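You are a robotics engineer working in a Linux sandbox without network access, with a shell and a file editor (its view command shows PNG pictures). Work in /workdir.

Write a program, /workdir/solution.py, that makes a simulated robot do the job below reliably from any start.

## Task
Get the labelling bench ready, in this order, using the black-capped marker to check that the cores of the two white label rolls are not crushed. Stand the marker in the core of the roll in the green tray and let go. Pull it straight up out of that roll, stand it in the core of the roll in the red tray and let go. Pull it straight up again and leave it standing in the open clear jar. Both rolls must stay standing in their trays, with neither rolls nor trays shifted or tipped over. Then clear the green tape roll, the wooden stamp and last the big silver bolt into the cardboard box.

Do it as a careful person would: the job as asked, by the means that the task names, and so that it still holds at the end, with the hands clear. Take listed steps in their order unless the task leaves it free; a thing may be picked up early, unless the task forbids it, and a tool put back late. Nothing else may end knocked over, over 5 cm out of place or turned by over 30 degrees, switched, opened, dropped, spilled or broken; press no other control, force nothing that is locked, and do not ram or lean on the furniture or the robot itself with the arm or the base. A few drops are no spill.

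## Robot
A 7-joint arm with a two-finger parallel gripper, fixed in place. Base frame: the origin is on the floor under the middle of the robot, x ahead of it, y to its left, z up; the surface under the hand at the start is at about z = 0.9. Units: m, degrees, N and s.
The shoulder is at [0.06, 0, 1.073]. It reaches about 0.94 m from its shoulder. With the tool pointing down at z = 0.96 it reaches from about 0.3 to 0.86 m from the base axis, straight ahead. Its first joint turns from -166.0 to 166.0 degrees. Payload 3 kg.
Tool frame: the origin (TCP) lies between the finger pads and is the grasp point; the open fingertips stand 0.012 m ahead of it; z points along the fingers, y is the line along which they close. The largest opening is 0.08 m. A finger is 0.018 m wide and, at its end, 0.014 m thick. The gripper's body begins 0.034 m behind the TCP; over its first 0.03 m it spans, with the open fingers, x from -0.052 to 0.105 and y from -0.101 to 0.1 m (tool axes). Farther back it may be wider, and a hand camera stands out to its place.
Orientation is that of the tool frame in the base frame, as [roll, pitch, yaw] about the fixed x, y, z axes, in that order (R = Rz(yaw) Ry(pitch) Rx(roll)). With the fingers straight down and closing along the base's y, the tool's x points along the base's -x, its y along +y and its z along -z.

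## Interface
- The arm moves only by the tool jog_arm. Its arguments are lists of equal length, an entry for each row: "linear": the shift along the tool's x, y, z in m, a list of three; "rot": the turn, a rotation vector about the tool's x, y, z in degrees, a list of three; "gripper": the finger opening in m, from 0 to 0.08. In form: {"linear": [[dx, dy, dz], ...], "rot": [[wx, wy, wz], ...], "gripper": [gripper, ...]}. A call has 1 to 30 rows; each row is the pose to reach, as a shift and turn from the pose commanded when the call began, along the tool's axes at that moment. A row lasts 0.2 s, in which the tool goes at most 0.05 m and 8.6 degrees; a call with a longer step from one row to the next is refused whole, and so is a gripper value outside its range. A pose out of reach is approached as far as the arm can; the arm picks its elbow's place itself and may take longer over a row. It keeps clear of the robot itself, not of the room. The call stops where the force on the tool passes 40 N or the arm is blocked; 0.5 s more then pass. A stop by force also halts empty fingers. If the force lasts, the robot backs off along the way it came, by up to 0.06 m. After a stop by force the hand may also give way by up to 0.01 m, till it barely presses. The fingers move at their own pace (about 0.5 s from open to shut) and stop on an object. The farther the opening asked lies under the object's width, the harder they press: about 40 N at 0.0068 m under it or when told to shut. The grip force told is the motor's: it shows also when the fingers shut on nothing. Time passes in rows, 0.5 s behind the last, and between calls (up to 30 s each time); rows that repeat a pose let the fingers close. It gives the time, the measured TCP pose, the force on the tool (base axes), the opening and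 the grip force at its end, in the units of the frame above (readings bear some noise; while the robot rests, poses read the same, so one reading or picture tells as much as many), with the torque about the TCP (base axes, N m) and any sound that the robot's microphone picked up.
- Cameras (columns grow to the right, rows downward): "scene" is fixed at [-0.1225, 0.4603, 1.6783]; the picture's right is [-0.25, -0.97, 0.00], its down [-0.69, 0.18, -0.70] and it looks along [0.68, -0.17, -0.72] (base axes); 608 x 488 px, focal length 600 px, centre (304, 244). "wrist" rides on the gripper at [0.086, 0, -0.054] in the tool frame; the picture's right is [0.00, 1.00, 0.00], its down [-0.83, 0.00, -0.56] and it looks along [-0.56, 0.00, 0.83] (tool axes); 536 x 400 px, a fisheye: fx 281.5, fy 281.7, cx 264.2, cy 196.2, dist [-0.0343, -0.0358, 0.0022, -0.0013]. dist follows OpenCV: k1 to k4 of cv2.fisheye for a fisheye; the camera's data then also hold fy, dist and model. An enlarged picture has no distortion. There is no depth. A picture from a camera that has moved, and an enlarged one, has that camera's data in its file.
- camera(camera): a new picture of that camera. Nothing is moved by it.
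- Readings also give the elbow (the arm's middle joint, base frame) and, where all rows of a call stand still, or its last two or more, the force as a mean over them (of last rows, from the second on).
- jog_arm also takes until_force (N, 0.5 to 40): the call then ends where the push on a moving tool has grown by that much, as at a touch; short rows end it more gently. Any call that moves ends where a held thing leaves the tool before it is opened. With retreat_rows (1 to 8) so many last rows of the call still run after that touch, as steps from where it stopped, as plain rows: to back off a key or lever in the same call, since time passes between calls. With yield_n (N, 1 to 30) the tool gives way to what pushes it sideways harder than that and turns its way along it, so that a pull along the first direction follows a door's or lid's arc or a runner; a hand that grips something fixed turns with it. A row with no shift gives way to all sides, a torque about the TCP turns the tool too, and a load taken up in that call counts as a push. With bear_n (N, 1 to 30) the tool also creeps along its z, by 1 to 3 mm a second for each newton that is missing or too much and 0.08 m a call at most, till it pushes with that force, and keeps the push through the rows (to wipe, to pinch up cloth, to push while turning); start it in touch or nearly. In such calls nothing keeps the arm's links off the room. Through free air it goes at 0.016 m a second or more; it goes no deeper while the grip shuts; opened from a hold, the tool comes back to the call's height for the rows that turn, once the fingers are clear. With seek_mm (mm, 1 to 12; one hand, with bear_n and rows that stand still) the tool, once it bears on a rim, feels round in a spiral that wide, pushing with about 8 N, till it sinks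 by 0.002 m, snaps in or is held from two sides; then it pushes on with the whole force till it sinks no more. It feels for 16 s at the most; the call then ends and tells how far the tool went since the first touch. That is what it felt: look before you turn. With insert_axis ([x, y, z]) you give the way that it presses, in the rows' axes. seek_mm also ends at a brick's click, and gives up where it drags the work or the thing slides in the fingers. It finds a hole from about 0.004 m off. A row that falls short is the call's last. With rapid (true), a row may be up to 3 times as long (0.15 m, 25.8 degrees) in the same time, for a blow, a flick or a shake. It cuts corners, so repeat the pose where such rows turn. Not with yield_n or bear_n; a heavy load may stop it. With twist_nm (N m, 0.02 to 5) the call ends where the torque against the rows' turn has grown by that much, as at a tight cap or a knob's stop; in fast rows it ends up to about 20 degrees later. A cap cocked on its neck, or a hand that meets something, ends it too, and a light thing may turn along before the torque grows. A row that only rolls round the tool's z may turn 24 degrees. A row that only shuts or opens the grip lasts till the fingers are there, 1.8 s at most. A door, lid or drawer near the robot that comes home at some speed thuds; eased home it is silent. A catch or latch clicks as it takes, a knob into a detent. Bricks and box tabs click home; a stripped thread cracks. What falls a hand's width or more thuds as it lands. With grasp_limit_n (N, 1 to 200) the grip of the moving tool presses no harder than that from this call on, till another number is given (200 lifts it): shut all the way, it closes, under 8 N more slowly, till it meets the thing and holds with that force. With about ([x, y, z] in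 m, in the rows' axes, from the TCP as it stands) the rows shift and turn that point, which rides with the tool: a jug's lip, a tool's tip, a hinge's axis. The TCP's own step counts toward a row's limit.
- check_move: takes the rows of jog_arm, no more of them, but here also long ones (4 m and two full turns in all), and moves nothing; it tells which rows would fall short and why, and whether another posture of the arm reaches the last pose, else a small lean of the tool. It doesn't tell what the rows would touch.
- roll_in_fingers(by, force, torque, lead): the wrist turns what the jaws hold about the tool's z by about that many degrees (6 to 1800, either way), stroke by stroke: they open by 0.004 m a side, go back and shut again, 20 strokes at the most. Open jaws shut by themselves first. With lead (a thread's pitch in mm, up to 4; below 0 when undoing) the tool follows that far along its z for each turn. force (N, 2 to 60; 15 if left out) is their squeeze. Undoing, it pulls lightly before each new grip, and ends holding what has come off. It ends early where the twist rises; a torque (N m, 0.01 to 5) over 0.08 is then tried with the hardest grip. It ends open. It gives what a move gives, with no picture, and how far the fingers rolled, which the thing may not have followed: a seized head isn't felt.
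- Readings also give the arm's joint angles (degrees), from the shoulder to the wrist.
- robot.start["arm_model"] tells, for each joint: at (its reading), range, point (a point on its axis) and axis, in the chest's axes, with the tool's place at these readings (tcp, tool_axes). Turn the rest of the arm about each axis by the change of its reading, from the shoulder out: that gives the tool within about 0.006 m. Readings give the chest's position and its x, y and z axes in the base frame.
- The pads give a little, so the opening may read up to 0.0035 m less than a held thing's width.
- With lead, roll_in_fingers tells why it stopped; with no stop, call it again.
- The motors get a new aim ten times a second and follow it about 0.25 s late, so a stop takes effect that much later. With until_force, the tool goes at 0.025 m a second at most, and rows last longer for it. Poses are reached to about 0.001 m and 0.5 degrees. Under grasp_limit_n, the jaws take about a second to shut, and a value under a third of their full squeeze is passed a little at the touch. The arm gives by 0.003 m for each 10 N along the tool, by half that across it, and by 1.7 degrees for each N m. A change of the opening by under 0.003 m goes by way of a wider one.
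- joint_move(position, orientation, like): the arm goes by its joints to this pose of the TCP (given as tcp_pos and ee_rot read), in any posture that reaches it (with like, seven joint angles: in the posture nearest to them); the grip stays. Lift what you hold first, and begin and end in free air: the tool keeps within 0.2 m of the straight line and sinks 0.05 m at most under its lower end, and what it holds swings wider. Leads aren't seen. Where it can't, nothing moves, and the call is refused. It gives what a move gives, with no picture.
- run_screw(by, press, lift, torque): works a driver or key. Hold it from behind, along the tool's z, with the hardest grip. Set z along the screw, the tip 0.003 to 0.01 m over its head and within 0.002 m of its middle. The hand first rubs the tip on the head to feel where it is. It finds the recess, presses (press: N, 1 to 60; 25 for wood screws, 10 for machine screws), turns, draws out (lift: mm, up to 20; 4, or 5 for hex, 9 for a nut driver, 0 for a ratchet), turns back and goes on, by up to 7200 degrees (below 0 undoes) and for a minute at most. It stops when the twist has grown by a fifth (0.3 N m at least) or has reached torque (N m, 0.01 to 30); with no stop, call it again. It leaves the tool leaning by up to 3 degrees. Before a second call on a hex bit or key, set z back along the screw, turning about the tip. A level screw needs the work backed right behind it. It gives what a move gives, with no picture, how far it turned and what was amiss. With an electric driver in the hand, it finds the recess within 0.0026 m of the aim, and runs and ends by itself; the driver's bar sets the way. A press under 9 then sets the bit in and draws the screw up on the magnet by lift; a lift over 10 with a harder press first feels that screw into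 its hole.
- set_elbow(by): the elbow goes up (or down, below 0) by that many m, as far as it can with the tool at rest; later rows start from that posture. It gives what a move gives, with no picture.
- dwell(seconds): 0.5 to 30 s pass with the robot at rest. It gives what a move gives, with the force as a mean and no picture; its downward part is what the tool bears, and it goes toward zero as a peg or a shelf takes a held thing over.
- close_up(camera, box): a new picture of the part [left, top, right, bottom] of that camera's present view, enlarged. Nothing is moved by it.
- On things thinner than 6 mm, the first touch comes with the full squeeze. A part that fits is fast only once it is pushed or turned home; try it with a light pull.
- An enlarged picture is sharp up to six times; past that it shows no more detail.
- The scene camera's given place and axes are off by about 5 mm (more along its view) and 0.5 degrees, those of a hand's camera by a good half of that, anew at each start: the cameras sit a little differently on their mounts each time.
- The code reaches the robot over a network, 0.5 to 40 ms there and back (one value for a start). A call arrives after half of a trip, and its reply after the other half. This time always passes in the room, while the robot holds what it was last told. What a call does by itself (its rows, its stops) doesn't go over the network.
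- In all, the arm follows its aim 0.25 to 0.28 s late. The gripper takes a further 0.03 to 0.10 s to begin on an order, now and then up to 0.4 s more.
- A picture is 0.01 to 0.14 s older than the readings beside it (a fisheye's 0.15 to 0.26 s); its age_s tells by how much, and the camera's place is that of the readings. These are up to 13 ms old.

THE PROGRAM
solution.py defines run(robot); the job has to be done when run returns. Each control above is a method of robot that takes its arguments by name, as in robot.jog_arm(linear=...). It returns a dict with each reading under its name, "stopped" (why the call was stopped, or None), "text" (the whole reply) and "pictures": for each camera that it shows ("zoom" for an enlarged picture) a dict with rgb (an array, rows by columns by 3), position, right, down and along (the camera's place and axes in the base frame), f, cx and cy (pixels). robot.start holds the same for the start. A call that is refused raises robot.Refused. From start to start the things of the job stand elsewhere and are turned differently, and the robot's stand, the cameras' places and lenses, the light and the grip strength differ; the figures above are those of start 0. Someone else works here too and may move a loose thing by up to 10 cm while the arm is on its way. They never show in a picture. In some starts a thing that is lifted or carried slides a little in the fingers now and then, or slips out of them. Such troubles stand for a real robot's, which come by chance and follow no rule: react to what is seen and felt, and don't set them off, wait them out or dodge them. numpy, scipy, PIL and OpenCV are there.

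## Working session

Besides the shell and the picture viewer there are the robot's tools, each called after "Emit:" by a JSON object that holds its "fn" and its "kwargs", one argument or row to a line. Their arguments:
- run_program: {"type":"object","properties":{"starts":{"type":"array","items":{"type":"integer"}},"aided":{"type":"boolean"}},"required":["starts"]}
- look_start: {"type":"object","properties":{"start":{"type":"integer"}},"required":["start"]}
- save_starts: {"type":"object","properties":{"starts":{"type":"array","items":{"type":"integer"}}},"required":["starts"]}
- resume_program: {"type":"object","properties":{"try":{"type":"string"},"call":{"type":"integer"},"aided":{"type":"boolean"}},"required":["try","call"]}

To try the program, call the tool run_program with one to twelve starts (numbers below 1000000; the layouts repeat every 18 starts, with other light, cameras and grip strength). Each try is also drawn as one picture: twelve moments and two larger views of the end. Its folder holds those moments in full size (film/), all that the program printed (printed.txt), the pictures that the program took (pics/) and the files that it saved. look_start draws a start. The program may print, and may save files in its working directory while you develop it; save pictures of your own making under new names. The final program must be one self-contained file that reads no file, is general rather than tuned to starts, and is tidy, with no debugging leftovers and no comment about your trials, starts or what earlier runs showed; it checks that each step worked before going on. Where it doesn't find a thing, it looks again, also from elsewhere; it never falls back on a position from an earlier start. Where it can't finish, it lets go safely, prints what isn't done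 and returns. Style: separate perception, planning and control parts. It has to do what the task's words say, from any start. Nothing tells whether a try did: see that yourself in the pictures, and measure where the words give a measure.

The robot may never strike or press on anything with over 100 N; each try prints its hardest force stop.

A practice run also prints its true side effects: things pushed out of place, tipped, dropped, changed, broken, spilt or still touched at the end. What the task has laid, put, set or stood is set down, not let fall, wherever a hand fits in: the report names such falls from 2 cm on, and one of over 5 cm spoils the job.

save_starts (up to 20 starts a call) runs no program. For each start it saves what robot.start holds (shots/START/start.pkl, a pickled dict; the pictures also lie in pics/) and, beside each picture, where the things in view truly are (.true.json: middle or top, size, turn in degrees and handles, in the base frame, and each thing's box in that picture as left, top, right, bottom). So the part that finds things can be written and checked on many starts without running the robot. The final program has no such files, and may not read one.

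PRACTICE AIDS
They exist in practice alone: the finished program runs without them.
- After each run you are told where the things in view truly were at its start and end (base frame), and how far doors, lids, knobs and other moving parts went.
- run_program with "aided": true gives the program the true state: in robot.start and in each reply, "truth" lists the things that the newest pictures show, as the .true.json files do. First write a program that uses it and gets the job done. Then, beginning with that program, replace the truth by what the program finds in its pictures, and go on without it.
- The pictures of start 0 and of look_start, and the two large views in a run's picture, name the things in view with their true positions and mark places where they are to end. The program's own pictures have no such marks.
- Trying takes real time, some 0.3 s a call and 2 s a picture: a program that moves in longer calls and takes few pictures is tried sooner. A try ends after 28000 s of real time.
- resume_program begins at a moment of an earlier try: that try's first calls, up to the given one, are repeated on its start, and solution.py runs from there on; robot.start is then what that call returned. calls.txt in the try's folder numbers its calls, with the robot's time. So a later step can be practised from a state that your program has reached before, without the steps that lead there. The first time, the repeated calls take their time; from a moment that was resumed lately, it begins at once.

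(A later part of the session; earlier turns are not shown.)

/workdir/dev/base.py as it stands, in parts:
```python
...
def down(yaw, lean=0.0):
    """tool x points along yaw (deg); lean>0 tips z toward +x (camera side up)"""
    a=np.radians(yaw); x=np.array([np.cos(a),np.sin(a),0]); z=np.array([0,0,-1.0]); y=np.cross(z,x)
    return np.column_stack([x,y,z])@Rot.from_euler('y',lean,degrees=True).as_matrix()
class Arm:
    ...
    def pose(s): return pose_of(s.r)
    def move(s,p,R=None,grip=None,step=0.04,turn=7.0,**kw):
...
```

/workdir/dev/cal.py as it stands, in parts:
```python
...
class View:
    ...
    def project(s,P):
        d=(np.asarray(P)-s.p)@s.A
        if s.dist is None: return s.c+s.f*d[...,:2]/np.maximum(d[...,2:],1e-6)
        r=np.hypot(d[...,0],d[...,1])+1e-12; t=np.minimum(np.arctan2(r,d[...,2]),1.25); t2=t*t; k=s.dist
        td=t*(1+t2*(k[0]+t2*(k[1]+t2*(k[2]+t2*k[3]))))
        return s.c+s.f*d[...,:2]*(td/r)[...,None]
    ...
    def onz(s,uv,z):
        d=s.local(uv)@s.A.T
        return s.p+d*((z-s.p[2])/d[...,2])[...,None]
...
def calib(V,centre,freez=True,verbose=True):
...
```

```bash
cd /workdir; cat > dev/meas.py <<'EOF'
from cal import *
from scipy.ndimage import map_coordinates
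import os
os.environ['OMP_NUM_THREADS']='1'
for run in sys.argv[1:]:
    d=pickle.load(open(run+'/data.pkl','rb')); g=d['T']['pass tray']['centre'][:2]
    ks=['s0','s1','s2','s3','c0','c1','c2','marker pen','sample jar','bolt','insulating tape']
    x=calib([View(d[k]['pic']) for k in ks],g); np.save(run+'/cal.npy',x)
    V=[View(d[k]['pic'],x) for k in ('cz0','cz1','cz2')]
    p=np.array([*g,0.962,0.0135,0.0285])
    for it in range(3):
        E=[]
        for v in V:
            G=cv2.GaussianBlur(v.rgb.astype(np.float32)[...,1],(0,0),1.5)
            for j in (3,4):
                a=np.linspace(0,2*np.pi,60,endpoint=False)[:,None]; r=p[j]+np.linspace(-0.003,0.003,61)
                uv=v.project(np.dstack([p[0]+r*np.cos(a),p[1]+r*np.sin(a),p[2]+0*r*a]))
                pr=map_coordinates(G,[uv[...,1],uv[...,0]],order=1); dd=np.gradient(pr,axis=1)*(1 if j==3 else -1)
                i=dd.argmax(1); ok=dd.max(1)>0.5*np.percentile(dd.max(1),80)
                E.append((v,j,uv[np.arange(60),i][ok]))
        f=lambda p:np.concatenate([(np.linalg.norm(v.onz(u,p[2])[:,:2]-p[:2],axis=1)-p[j])*1e3/0.2 for v,j,u in E])
        p=least_squares(f,p,loss='cauchy',x_scale=1e-3).x
    print(g,p.round(4),np.median(abs(f(p)))*0.2)
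    for v,j,u in E:
        P=v.onz(u,p[2])[:,:2]; print(j,(least_squares(lambda q:(np.linalg.norm(P-q[:2],axis=1)-q[2])*5e3,[p[0],p[1],p[j]],loss='cauchy',x_scale=1e-3).x*1e3).round(1),end=' ')
    print()
EOF
export OMP_NUM_THREADS=1 OPENBLAS_NUM_THREADS=1; time python3 dev/meas.py runs/004_start0 runs/004_start3
```

```text
n 1417 med 0.296 t mm [ 0.17 -0.5  -4.27] w deg [ 0.124  0.095 -0.036] z 0.74
[0.552, 0.438] [0.5506 0.4378 0.9662 0.0137 0.0295] 0.10579055715214876
3 [552.8 438.5  13. ] 4 [552.1 438.   29.5] 3 [550.5 437.9  13.7] 4 [550.4 437.8  29.6] 3 [550.6 437.8  13.7] 4 [550.6 437.7  29.5] 
n 1305 med 0.213 t mm [ 0.48 -0.05 -5.99] w deg [ 0.118 -0.152 -0.137] z 1.51
[0.516, 0.403] [0.5159 0.4027 0.9666 0.0137 0.0295] 0.10534500911541217
3 [517.4 403.   13.7] 4 [517.4 402.9  29.5] 3 [515.8 402.8  13.7] 4 [515.7 402.8  29.5] 3 [515.9 402.7  13.8] 4 [515.9 402.7  29.5] 
real	1m4.349s
user	0m52.935s
sys	0m13.246s
```

```bash
cd /workdir; cat > dev/meas2.py <<'EOF'
from cal import *
from scipy.ndimage import map_coordinates
def circ(v,c,z,r0,sign,sig):
    G=cv2.GaussianBlur(v.rgb.astype(np.float32)[...,1],(0,0),sig); p=np.array([*c,r0])
    for it in range(3):
        a=np.linspace(0,2*np.pi,90,endpoint=False)[:,None]; r=p[2]+np.linspace(-0.004,0.004,81)
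        uv=v.project(np.dstack([p[0]+r*np.cos(a),p[1]+r*np.sin(a),z+0*r*a]))
        pr=map_coordinates(G,[uv[...,1],uv[...,0]],order=3); dd=np.gradient(pr,axis=1)*sign
        i=dd.argmax(1); ok=dd.max(1)>0.3*np.percentile(dd.max(1),80)
        P=v.onz(uv[np.arange(90),i][ok],z)[:,:2]
        p=least_squares(lambda q:(np.linalg.norm(P-q[:2],axis=1)-q[2])*5e3,p,loss='cauchy',x_scale=1e-3).x
    return p
if __name__=='__main__':
  for run in sys.argv[1:]:
    d=pickle.load(open(run+'/data.pkl','rb')); g=d['T']['pass tray']['centre'][:2]; x=np.load(run+'/cal.npy')
    for k in ('c0','cz0','c1','cz1','c2','cz2','s0','s3'):
        v=View(d[k]['pic'],x); s=2.5 if 'z' in k else 0.7
        p,R=d[k]['pose']
        print(k,(circ(v,g,0.962,0.0135,1,s)*1e3).round(1),(circ(v,g,0.962,0.03,-1,s)*1e3).round(1),v.f,v.c,((v.p0-p)@R*1e3).round(1))
EOF
python3 dev/meas2.py runs/004_start0 runs/004_start3
```

```text
c0 [551.4 438.2  12.8] [551.3 438.1  30.3] [281.5 281.7] [264.2 196.2] [ 86.9  -0.1 -55.1]
cz0 [552.7 438.6  13.2] [552. 438.  30.] [1166.6 1166.6] [268.7 475.6] [ 86.9  -0.1 -55.1]
c1 [552.  438.4  13. ] [551.8 438.3  30.3] [281.5 281.7] [264.2 196.2] [ 86.5   0.3 -55.5]
cz1 [552.5 439.7  13.4] [551.8 439.   30.2] [1166.6 1166.6] [268.7 475.6] [ 86.5   0.3 -55.5]
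c2 [551.3 438.1  13. ] [551.2 438.1  30.3] [281.5 281.7] [264.2 196.2] [ 86.3   0.4 -55.5]
cz2 [551.3 438.3  13.2] [550.6 437.7  30.1] [1166.6 1166.6] [268.7 475.6] [ 86.3   0.4 -55.5]
s0 [552.  437.8  12.3] [551.8 437.8  29.9] [281.5 281.7] [264.2 196.2] [ 86.6   0.2 -55.2]
s3 [551.9 437.2  12.3] [552.  437.2  30.4] [281.5 281.7] [264.2 196.2] [ 86.7  -0.4 -55.7]
c0 [516.6 403.1  13.1] [516.6 402.9  30.2] [281.5 281.7] [264.2 196.2] [ 86.7   0.4 -55.5]
cz0 [517.5 403.8  13.4] [517.3 402.9  30.1] [1166.6 1166.6] [268.7 475.6] [ 86.7   0.4 -55.5]
c1 [517.5 403.5  13.3] [517.2 403.4  30.2] [281.5 281.7] [264.2 196.2] [ 85.7  -0.1 -55.3]
cz1 [517.4 404.2  14. ] [517.2 404.1  30.2] [1166.6 1166.6] [268.7 475.6] [ 85.7  -0.1 -55.3]
c2 [516.5 403.1  13.2] [516.5 402.9  30.3] [281.5 281.7] [264.2 196.2] [ 87.2  -0.3 -55.1]
cz2 [516.  402.6  14. ] [515.9 402.6  30.1] [1166.6 1166.6] [268.7 475.6] [ 87.2  -0.3 -55.1]
s0 [517.7 402.9  12.9] [517.6 403.   30. ] [281.5 281.7] [264.2 196.2] [ 85.8  -0.5 -55.2]
s3 [516.9 402.2  12.8] [516.6 402.2  30.2] [281.5 281.7] [264.2 196.2] [ 86.4   0.4 -55.5]
```

```bash
cd /workdir; cat > dev/c2.py <<'EOF'
def run(robot):
    a=Arm(robot); T={x['name']:x for x in robot.start['truth']}
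    sc=robot.start['pictures']['scene']; out={'T':T}
    for name,h in (('marker pen',45),('sample jar',40),('insulating tape',40),('cardboard box',75),('rubber stamp',40),('bolt',40)):
        u=project(sc,np.array(T[name]['centre']))[0]
        out['z'+name]=robot.close_up(camera='scene',box=[int(u[0]-h*1.25),int(u[1]-h),int(u[0]+h*1.25),int(u[1]+h)])['pictures']['zoom']
    for name,d in (('marker pen',0.15),('insulating tape',0.13),('bolt',0.13),('cardboard box',0.2),('rubber stamp',0.2),('sample jar',0.2)):
        c=np.array(T[name]['centre']); az=np.degrees(np.arctan2(c[1],c[0]-0.06)); R=down(az+180,25)
        cam=c+np.array([0,0,d]); p=cam-R@np.array([0.086,0,-0.054])
        a.move([*a.pose[0][:2],1.2]); a.move([*p[:2],1.2],R); a.move(p,R); robot.dwell(seconds=0.5)
        out[name]=robot.close_up(camera='wrist',box=[124,10,404,290])['pictures']['zoom']
    pickle.dump(out,open('data.pkl','wb'))
EOF
cat dev/base.py dev/c2.py > solution.py
```

```text
(no output)
```

Emit:
{"fn": "run_program", "kwargs": {
  "starts": [12],
  "aided": true
}}

```text
start 12: the program ran to its end; ended at 32 s after 36 calls; force stops 0; side effects: none; picture: runs/005_start12/film.png
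truly, at the start (base frame, m): marker pen middle [0.366, 0.274, 0.909], turned -42.0 degrees; pass tray middle [0.481, 0.368, 0.914], turned -135.0 degrees; table stand middle [-0.675, -1.715, 0.37], turned -135.0 degrees; reject tray middle [0.382, 0.467, 0.914], turned -135.0 degrees; sample jar middle [0.477, 0.532, 0.941], turned -127.0 degrees; insulating tape middle [0.529, 0.107, 0.909], turned -55.0 degrees; cardboard box middle [0.712, 0.151, 0.944], turned -159.0 degrees; rubber stamp middle [0.796, 0.266, 0.939], turned -16.0 degrees; bolt middle [0.464, 0.066, 0.909], turned 149.0 degrees; label roll middle [0.481, 0.368, 0.933], turned -135.0 degrees; label roll middle [0.382, 0.467, 0.933], turned -135.0 degrees; print button middle [0.299, 0.613, 0.976], slid to -0.0 (shut 0.0, open 0.002); top left fixings cabinet drawer middle [0.807, 0.48, 1.132], slid to 0.0 (shut 0.0, open 0.125); jar lid middle [0.435, 0.603, 0.907], turned 161.0 degrees
truly, at the end (base frame, m): marker pen middle [0.366, 0.274, 0.909], turned -42.0 degrees; pass tray middle [0.481, 0.368, 0.914], turned -135.0 degrees; table stand middle [-0.675, -1.715, 0.37], turned -135.0 degrees; reject tray middle [0.382, 0.467, 0.914], turned -135.0 degrees; sample jar middle [0.477, 0.532, 0.941], turned -127.0 degrees; insulating tape middle [0.529, 0.107, 0.909], turned -55.0 degrees; cardboard box middle [0.698, 0.139, 0.944], turned -164.0 degrees; rubber stamp middle [0.796, 0.266, 0.939], turned -16.0 degrees; bolt middle [0.464, 0.066, 0.909], turned 149.0 degrees; label roll middle [0.481, 0.368, 0.933], turned -135.0 degrees; label roll middle [0.382, 0.467, 0.933], turned -135.0 degrees; top left fixings cabinet drawer middle [0.807, 0.48, 1.132], slid to 0.0 (shut 0.0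, open 0.125); middle left fixings cabinet drawer middle [0.807, 0.48, 1.035], slid to 0.0 (shut 0.0, open 0.125); bottom left fixings cabinet drawer middle [0.807, 0.48, 0.938], slid to 0.0 (shut 0.0, open 0.125); top middle fixings cabinet drawer middle [0.898, 0.389, 1.132], slid to 0.0 (shut 0.0, open 0.125); shop rag middle [0.598, 0.622, 0.9]
truly, parts that move: print button slides from 0 (shut) to 2 (open) mm: -0 at the start, -0 to -0 on the way, -0 at the end; top left fixings cabinet drawer slides from 0 (shut) to 125 (open) mm: 0 at the start, 0 to 0 on the way, 0 at the end; middle left fixings cabinet drawer slides from 0 (shut) to 125 (open) mm: 0 at the start, 0 to 0 on the way, 0 at the end; printer lid turns from 0 (shut) to 105 (open) degrees: -0 at the start, -0 to -0 on the way, -0 at the end; top middle fixings cabinet drawer slides from 0 (shut) to 125 (open) mm: 0 at the start, 0 to 0 on the way, 0 at the end; bottom middle fixings cabinet drawer slides from 0 (shut) to 125 (open) mm: 0 at the start, 0 to 0 on the way, 0 at the end; middle middle fixings cabinet drawer slides from 0 (shut) to 125 (open) mm: 0 at the start, 0 to 0 on the way, 0 at the end; top right fixings cabinet drawer slides from 0 (shut) to 125 (open) mm: 0 at the start, 0 to 0 on the way, 0 at the end
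```

```bash
cd /workdir; python3 -c "
import pickle,cv2,numpy as np
d=pickle.load(open('runs/005_start12/data.pkl','rb'))
ks=['marker pen','insulating tape','bolt','cardboard box','rubber stamp','sample jar']
a=[d['z'+k]['rgb'][...,::-1] for k in ks]
cv2.imwrite('pics/a.png',np.vstack([np.hstack(a[:3]),np.hstack(a[3:])]))
a=[d[k]['rgb'][...,::-1] for k in ks]
cv2.imwrite('pics/b.png',np.vstack([np.hstack(a[:3]),np.hstack(a[3:])]))
print([d[k]['f'] for k in ks],[d['z'+k]['rgb'].shape for k in ks])
"
```

```text
[378.6, 378.6, 378.6, 378.6, 378.6, 378.6] [(488, 608, 3), (488, 608, 3), (488, 608, 3), (488, 608, 3), (488, 608, 3), (488, 608, 3)]
```

View /workdir/pics/a.png

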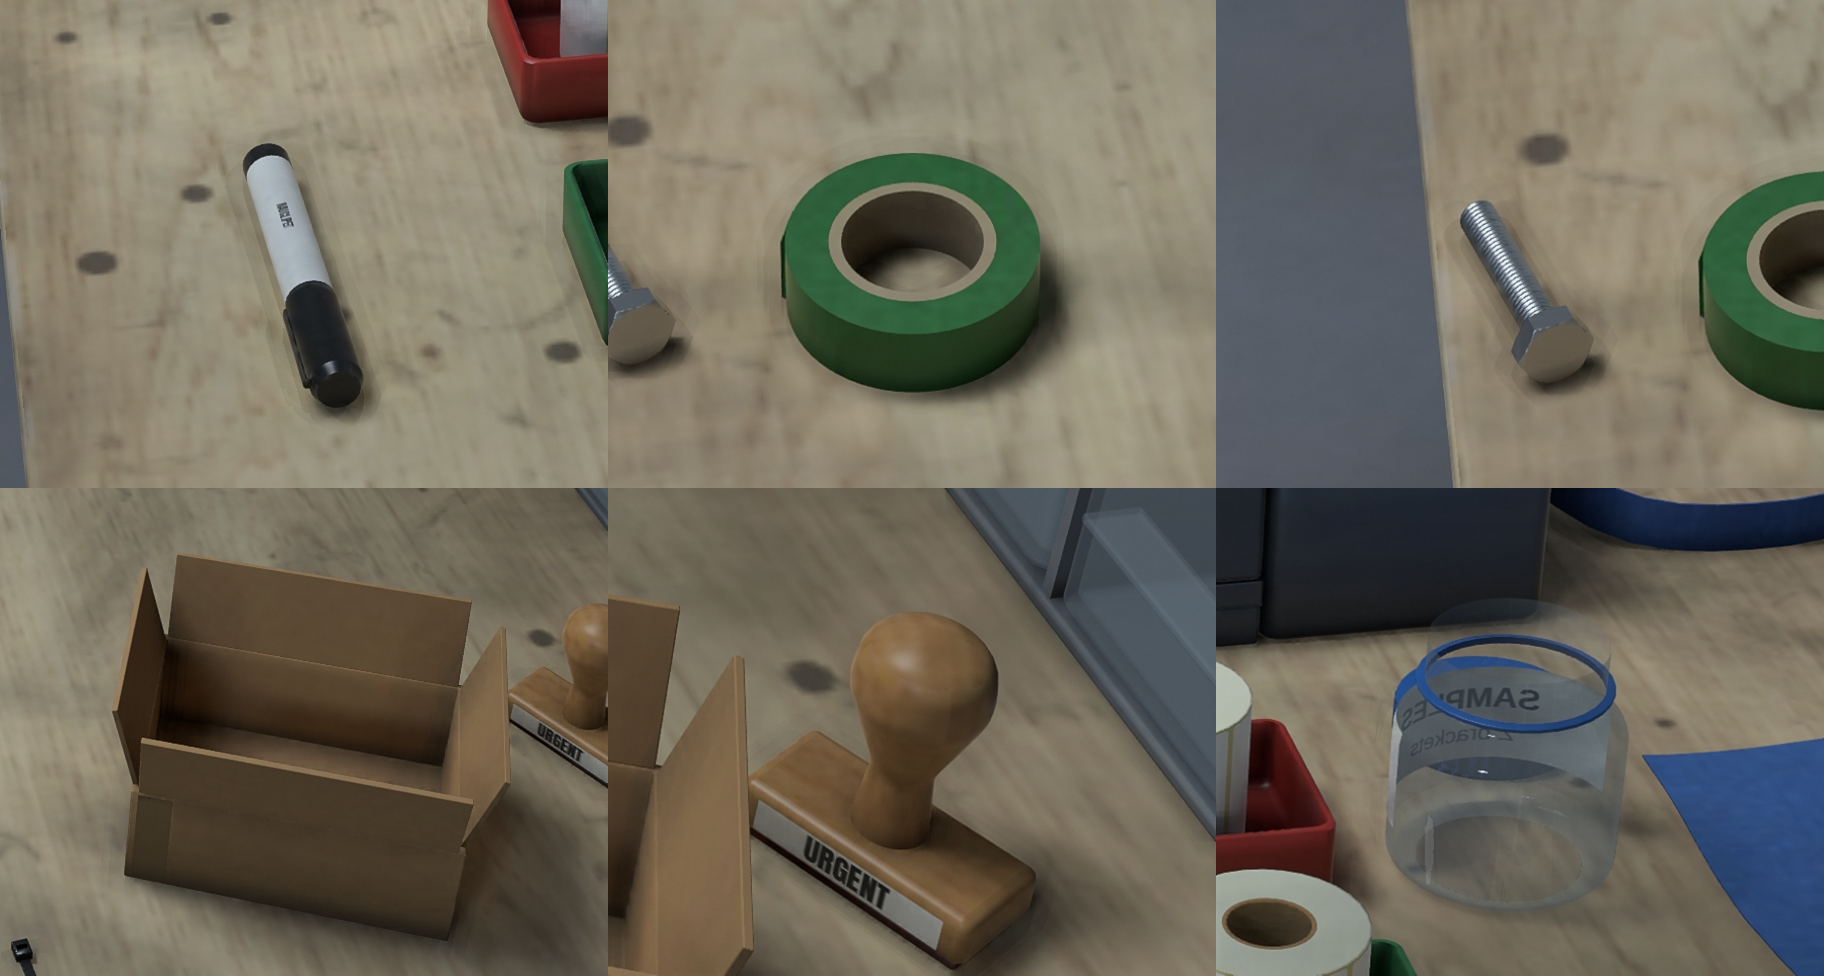

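View /workdir/pics/b.png

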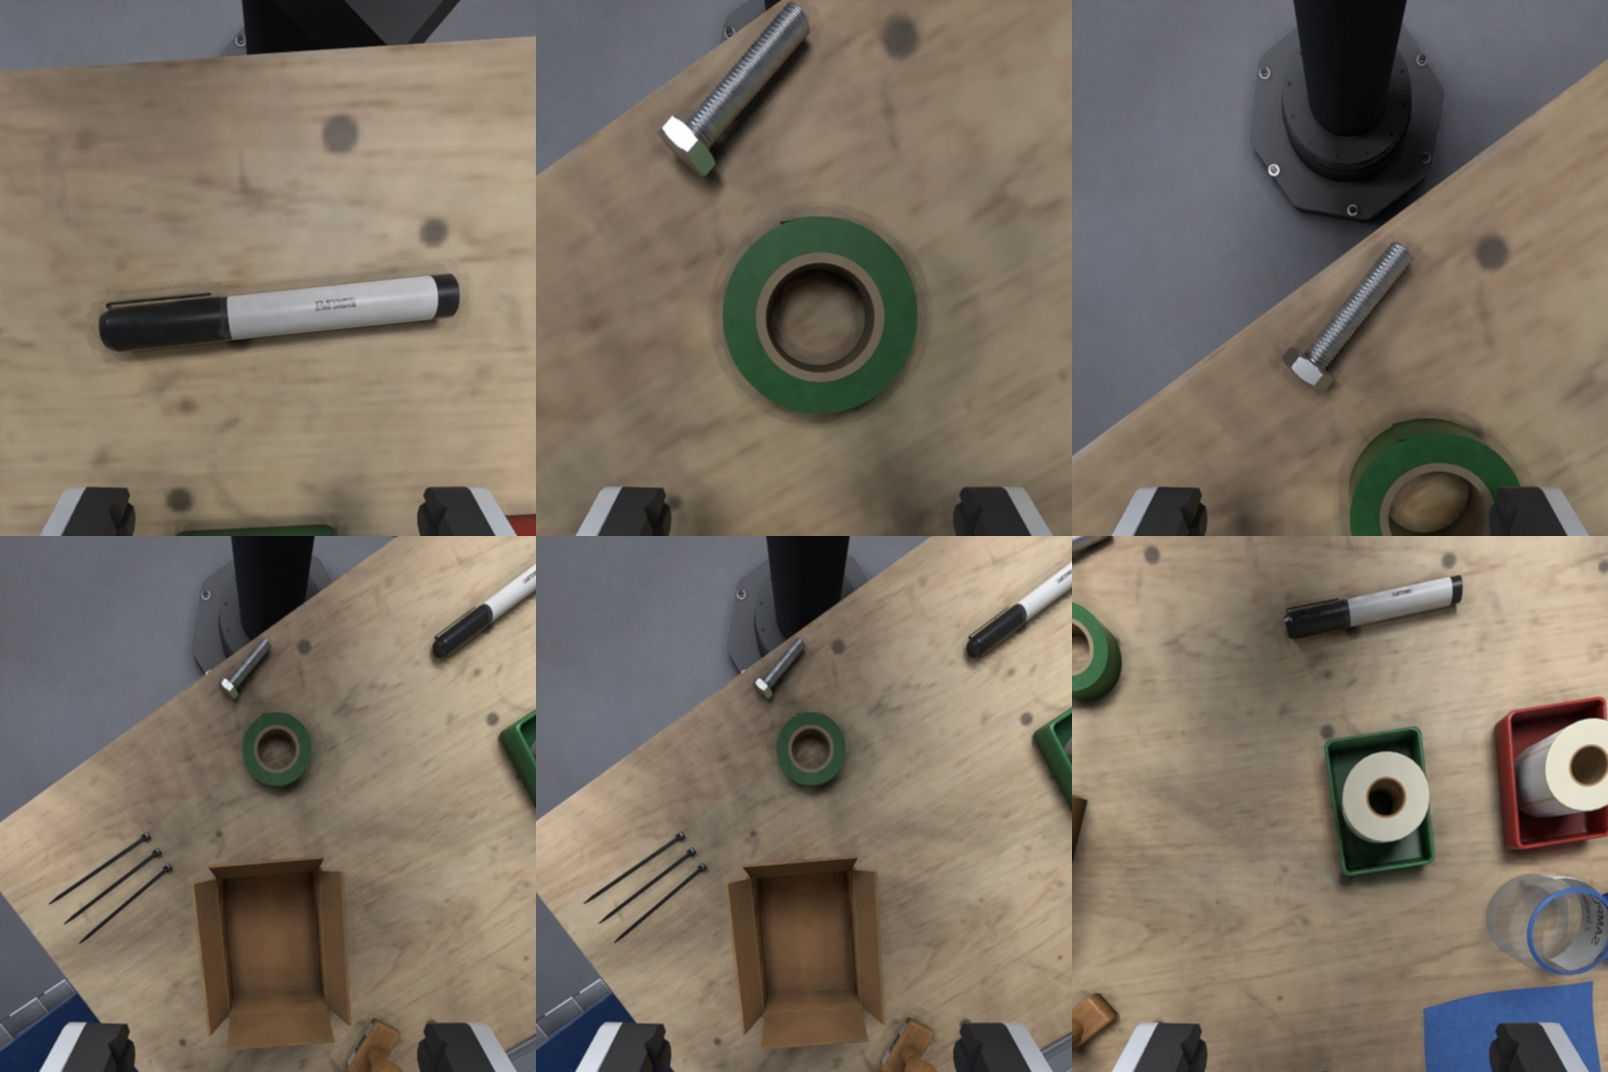

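```bash
cd /workdir; cat > dev/meas3.py <<'EOF'
from cal import *
d=pickle.load(open('runs/005_start12/data.pkl','rb'))
def Rz(a): return Rot.from_euler('z',a).as_matrix()
v=View(d['zcardboard box'])
uv=np.array([(125,876),(449,939),(131,793),(465,851),(141,740),(472,801),(178,555),(471,602),(168,638),(461,686),(146,568),(114,712),(503,627),(509,783)],float)-[0,488]
def box(p):
    x,y,a,L,W,H,T,o1,o2,i1,i2=p
    P=np.array([(-L,-W,0),(L,-W,0),(-L,-W,H),(L,-W,H),(-L+i1,-W-o1,T),(L-i1,-W-o1,T),(-L+i1,W+o1,T),(L-i1,W+o1,T),(-L,W,H),(L,W,H),(-L-o2,W-i2,T),(-L-o2,-W+i2,T),(L+o2,W-i2,T),(L+o2,-W+i2,T)])
    return P@Rz(a).T+[x,y,0.9]
r=least_squares(lambda p:(v.project(box(p))-uv).ravel(),[0.712,0.151,np.radians(21),.065,.05,.055,.088,.01,.01,0,0]); print(r.x.round(4),np.degrees(r.x[2]),abs(r.fun).max())
def height(v,base,uv):
    # point over base whose picture row is uv[1]
    z=np.linspace(0.89,1.0,1101); P=np.column_stack([z*0+base[0],z*0+base[1],z]); u=v.project(P); i=abs(u[:,1]-uv[1]).argmin(); return z[i],u[i],np.linalg.norm(P[i]-v.p)/v.f[0]*1e3
v=View(d['zrubber stamp']); o=np.array([608,488])
uv=np.array([(750,778),(818,730),(1036,876),(962,930),(958,970),(1033,915)],float)-o
def st(p):
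    x,y,a,L,W,H=p
    return np.array([(-L,-W,H),(-L,W,H),(L,W,H),(L,-W,H),(L,-W,0),(L,W,0)])@Rz(a).T+[x,y,0.9]
r=least_squares(lambda p:(v.project(st(p))-uv).ravel(),[0.796,0.266,np.radians(-16),.03,.013,.018]); print(r.x.round(4),np.degrees(r.x[2]),abs(r.fun).max())
for n,u,w in (('knob',(925,683),146),('neck',(900,775),66),('foot',(892,820),80)):
    z,uu,s=height(v,r.x[:2],np.array(u)-o); print(n,z,uu+o,w*s)
v=View(d['zsample jar']); o=np.array([1216,488])
b=v.onz(np.array([1502,850])-o,0.9); print(b)
for n,u,w in (('foot',(1502,850),232),('shoulder',(1510,740),238),('ring',(1515,683),200),('ringin',(1515,683),182),('top',(1520,640),180)):
    z,uu,s=height(v,b,np.array(u)-o); print(n,z,uu+o,w*s)
v=View(d['zinsulating tape']); s=np.linalg.norm(np.array([0.529,0.107,0.919])-v.p)/v.f[0]*1e3; print(255*s,167*s,143*s)
EOF
python3 dev/meas3.py
```

```text
[0.7134 0.1442 0.3818 0.0635 0.0459 0.0487 0.0871 0.0098 0.0103 0.0024
 0.0024] 21.877863710121325 5.966377682251903
[ 0.7961  0.2642 -0.2982  0.03    0.0139  0.012 ] -17.084348239835524 5.303741294200563
knob 0.9572 [928.62924186 683.01458432] 36.63010381794787
neck 0.9286 [904.57279866 774.91888763] 16.899553523367032
foot 0.9142 [892.77272392 819.99943587] 20.69656810506308
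[0.47797349 0.52379628 0.9       ]
foot 0.9 [1502.  850.] 78.44628687699552
shoulder 0.9423 [1513.87800716  740.10898649] 79.04990206157468
ring 0.9637 [1520.0538834   682.97201978] 65.84642868883238
ringin 0.9637 [1520.0538834   682.97201978] 59.92025010683746
top 0.9795 [1524.68801087  640.09875343] 58.88456942957538
63.36695655402579 41.49914409616591 35.535195244022304
```

```bash
cd /workdir; cat > dev/colstat.py <<'EOF'
from cal import *
import json,glob
def Rz(a): return Rot.from_euler('z',a,degrees=True).as_matrix()
def ring(r,z,n=24): a=np.linspace(0,2*np.pi,n,endpoint=False); return np.column_stack([r*np.cos(a),r*np.sin(a),z+0*a])
def line(a,b,n=12): return np.linspace(a,b,n)
S={'cap':('marker pen',line((.03,0,.012),(.06,0,.012))),'barrel':('marker pen',line((-.05,0,.012),(.01,0,.012))),
'bolt':('bolt',line((-.02,0,.008),(.02,0,.007))),'tape':('insulating tape',ring(.026,.019)),'rolltop':('label roll',ring(.022,.062)),'core':('label roll',ring(.005,.062)),
'box':('cardboard box',np.vstack([ring(.04,.07),ring(.035,.03)])),'stamp':('rubber stamp',np.vstack([ring(.008,.06),line((-.02,0,.014),(.02,0,.014))])),
'gtray':('pass tray',np.vstack([line((.045,-.03,.02),(.045,.03,.02)),line((-.045,-.03,.02),(-.045,.03,.02))])),'rtray':('reject tray',np.vstack([line((.045,-.03,.02),(.045,.03,.02)),line((-.045,-.03,.02),(-.045,.03,.02))]))}
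from PIL import Image
W=600; plots=[np.full((W,W,3),255,np.uint8) for _ in range(3)]
col={'wood':(200,200,0),'cap':(0,0,0),'barrel':(200,150,150),'bolt':(255,0,255),'tape':(0,200,0),'rolltop':(0,200,255),'core':(100,0,100),'box':(0,80,160),'stamp':(255,0,0),'gtray':(0,100,0),'rtray':(0,0,255)}
import collections; ALL=collections.defaultdict(list)
for s in sorted(glob.glob('shots/*')):
    d=pickle.load(open(s+'/start.pkl','rb'))
    for cam in ('scene','wrist'):
        v=View(d['pictures'][cam]); L=np.log(cv2.GaussianBlur(v.rgb.astype(np.float32),(0,0),0.7)+6)
        F=np.dstack([L[...,0]-L[...,1],L[...,1]-L[...,2],L.mean(2)])
        m=(F[...,0]>0.08)&(F[...,0]<0.3)&(F[...,1]>0.12)&(F[...,1]<0.5)&(F[...,2]>4.2)
        f0=np.median(F[m],0); ALL['f0'+cam].append(f0[None]); F=F-f0
        w=F[m]; ALL['wood'].append(w[np.random.choice(len(w),30)])
        T=json.load(open(f'{s}/pics/000_{cam}.true.json'))['things']
        for k,(n,P) in S.items():
            for t in T:
                if t['name']!=n: continue
                uv=v.project(P@Rz(t['yaw']).T+[*t['centre'][:2],0.9]).round().astype(int)
                if uv.min()<5 or uv[:,0].max()>530 or uv[:,1].max()>(270 if cam=='wrist' else 480): continue
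                ALL[k].append(F[uv[:,1],uv[:,0]])
for k,x in ALL.items():
    x=np.vstack(x); print(f'{k:8}',len(x),' | '.join(' '.join(f'{q:5.2f}' for q in np.percentile(x[:,j],[5,25,50,75,95])) for j in range(3)))
EOF
python3 dev/colstat.py
```

```text
f0scene  18  0.10  0.12  0.13  0.15  0.17 |  0.17  0.20  0.22  0.25  0.28 |  4.75  4.86  4.93  5.01  5.10
wood     1080 -0.03 -0.01  0.00  0.02  0.05 | -0.05 -0.01  0.00  0.01  0.05 | -0.37 -0.12 -0.00  0.11  0.25
cap      432 -0.13 -0.11 -0.09 -0.06 -0.01 | -0.23 -0.20 -0.18 -0.13 -0.01 | -1.54 -1.23 -1.05 -0.78 -0.01
barrel   432 -0.13 -0.11 -0.11 -0.10 -0.04 | -0.21 -0.19 -0.19 -0.17 -0.07 | -0.17  0.16  0.31  0.40  0.48
bolt     372 -0.12 -0.10 -0.08 -0.03  0.01 | -0.22 -0.18 -0.15 -0.07 -0.01 | -0.74 -0.37 -0.11  0.09  0.25
tape     648 -0.71 -0.61 -0.46 -0.18 -0.01 |  0.01  0.08  0.25  0.32  0.39 | -0.92 -0.70 -0.57 -0.29  0.00
rolltop  1536 -0.12 -0.10 -0.10 -0.09  0.00 | -0.11 -0.09 -0.09 -0.08  0.00 | -0.45  0.14  0.30  0.39  0.46
core     1560 -0.10  0.03  0.12  0.15  0.26 | -0.08  0.06  0.14  0.21  0.38 | -1.72 -1.20 -0.94 -0.50  0.27
box      1104  0.13  0.15  0.17  0.20  0.34 |  0.11  0.15  0.18  0.24  0.42 | -1.54 -0.92 -0.61 -0.41 -0.25
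stamp    792  0.05  0.15  0.17  0.20  0.25 |  0.03  0.17  0.21  0.25  0.33 | -1.03 -0.60 -0.37 -0.22 -0.05
gtray    744 -0.88 -0.72 -0.58 -0.29 -0.04 | -0.09  0.10  0.21  0.29  0.42 | -2.09 -1.49 -1.06 -0.55  0.34
rtray    816 -0.10  0.30  0.73  0.90  1.15 | -0.17 -0.12 -0.09 -0.04  0.05 | -2.09 -1.45 -0.96 -0.50  0.37
f0wrist  18  0.11  0.13  0.14  0.17  0.18 |  0.18  0.19  0.23  0.27  0.30 |  4.73  4.83  4.93  5.02  5.09
```

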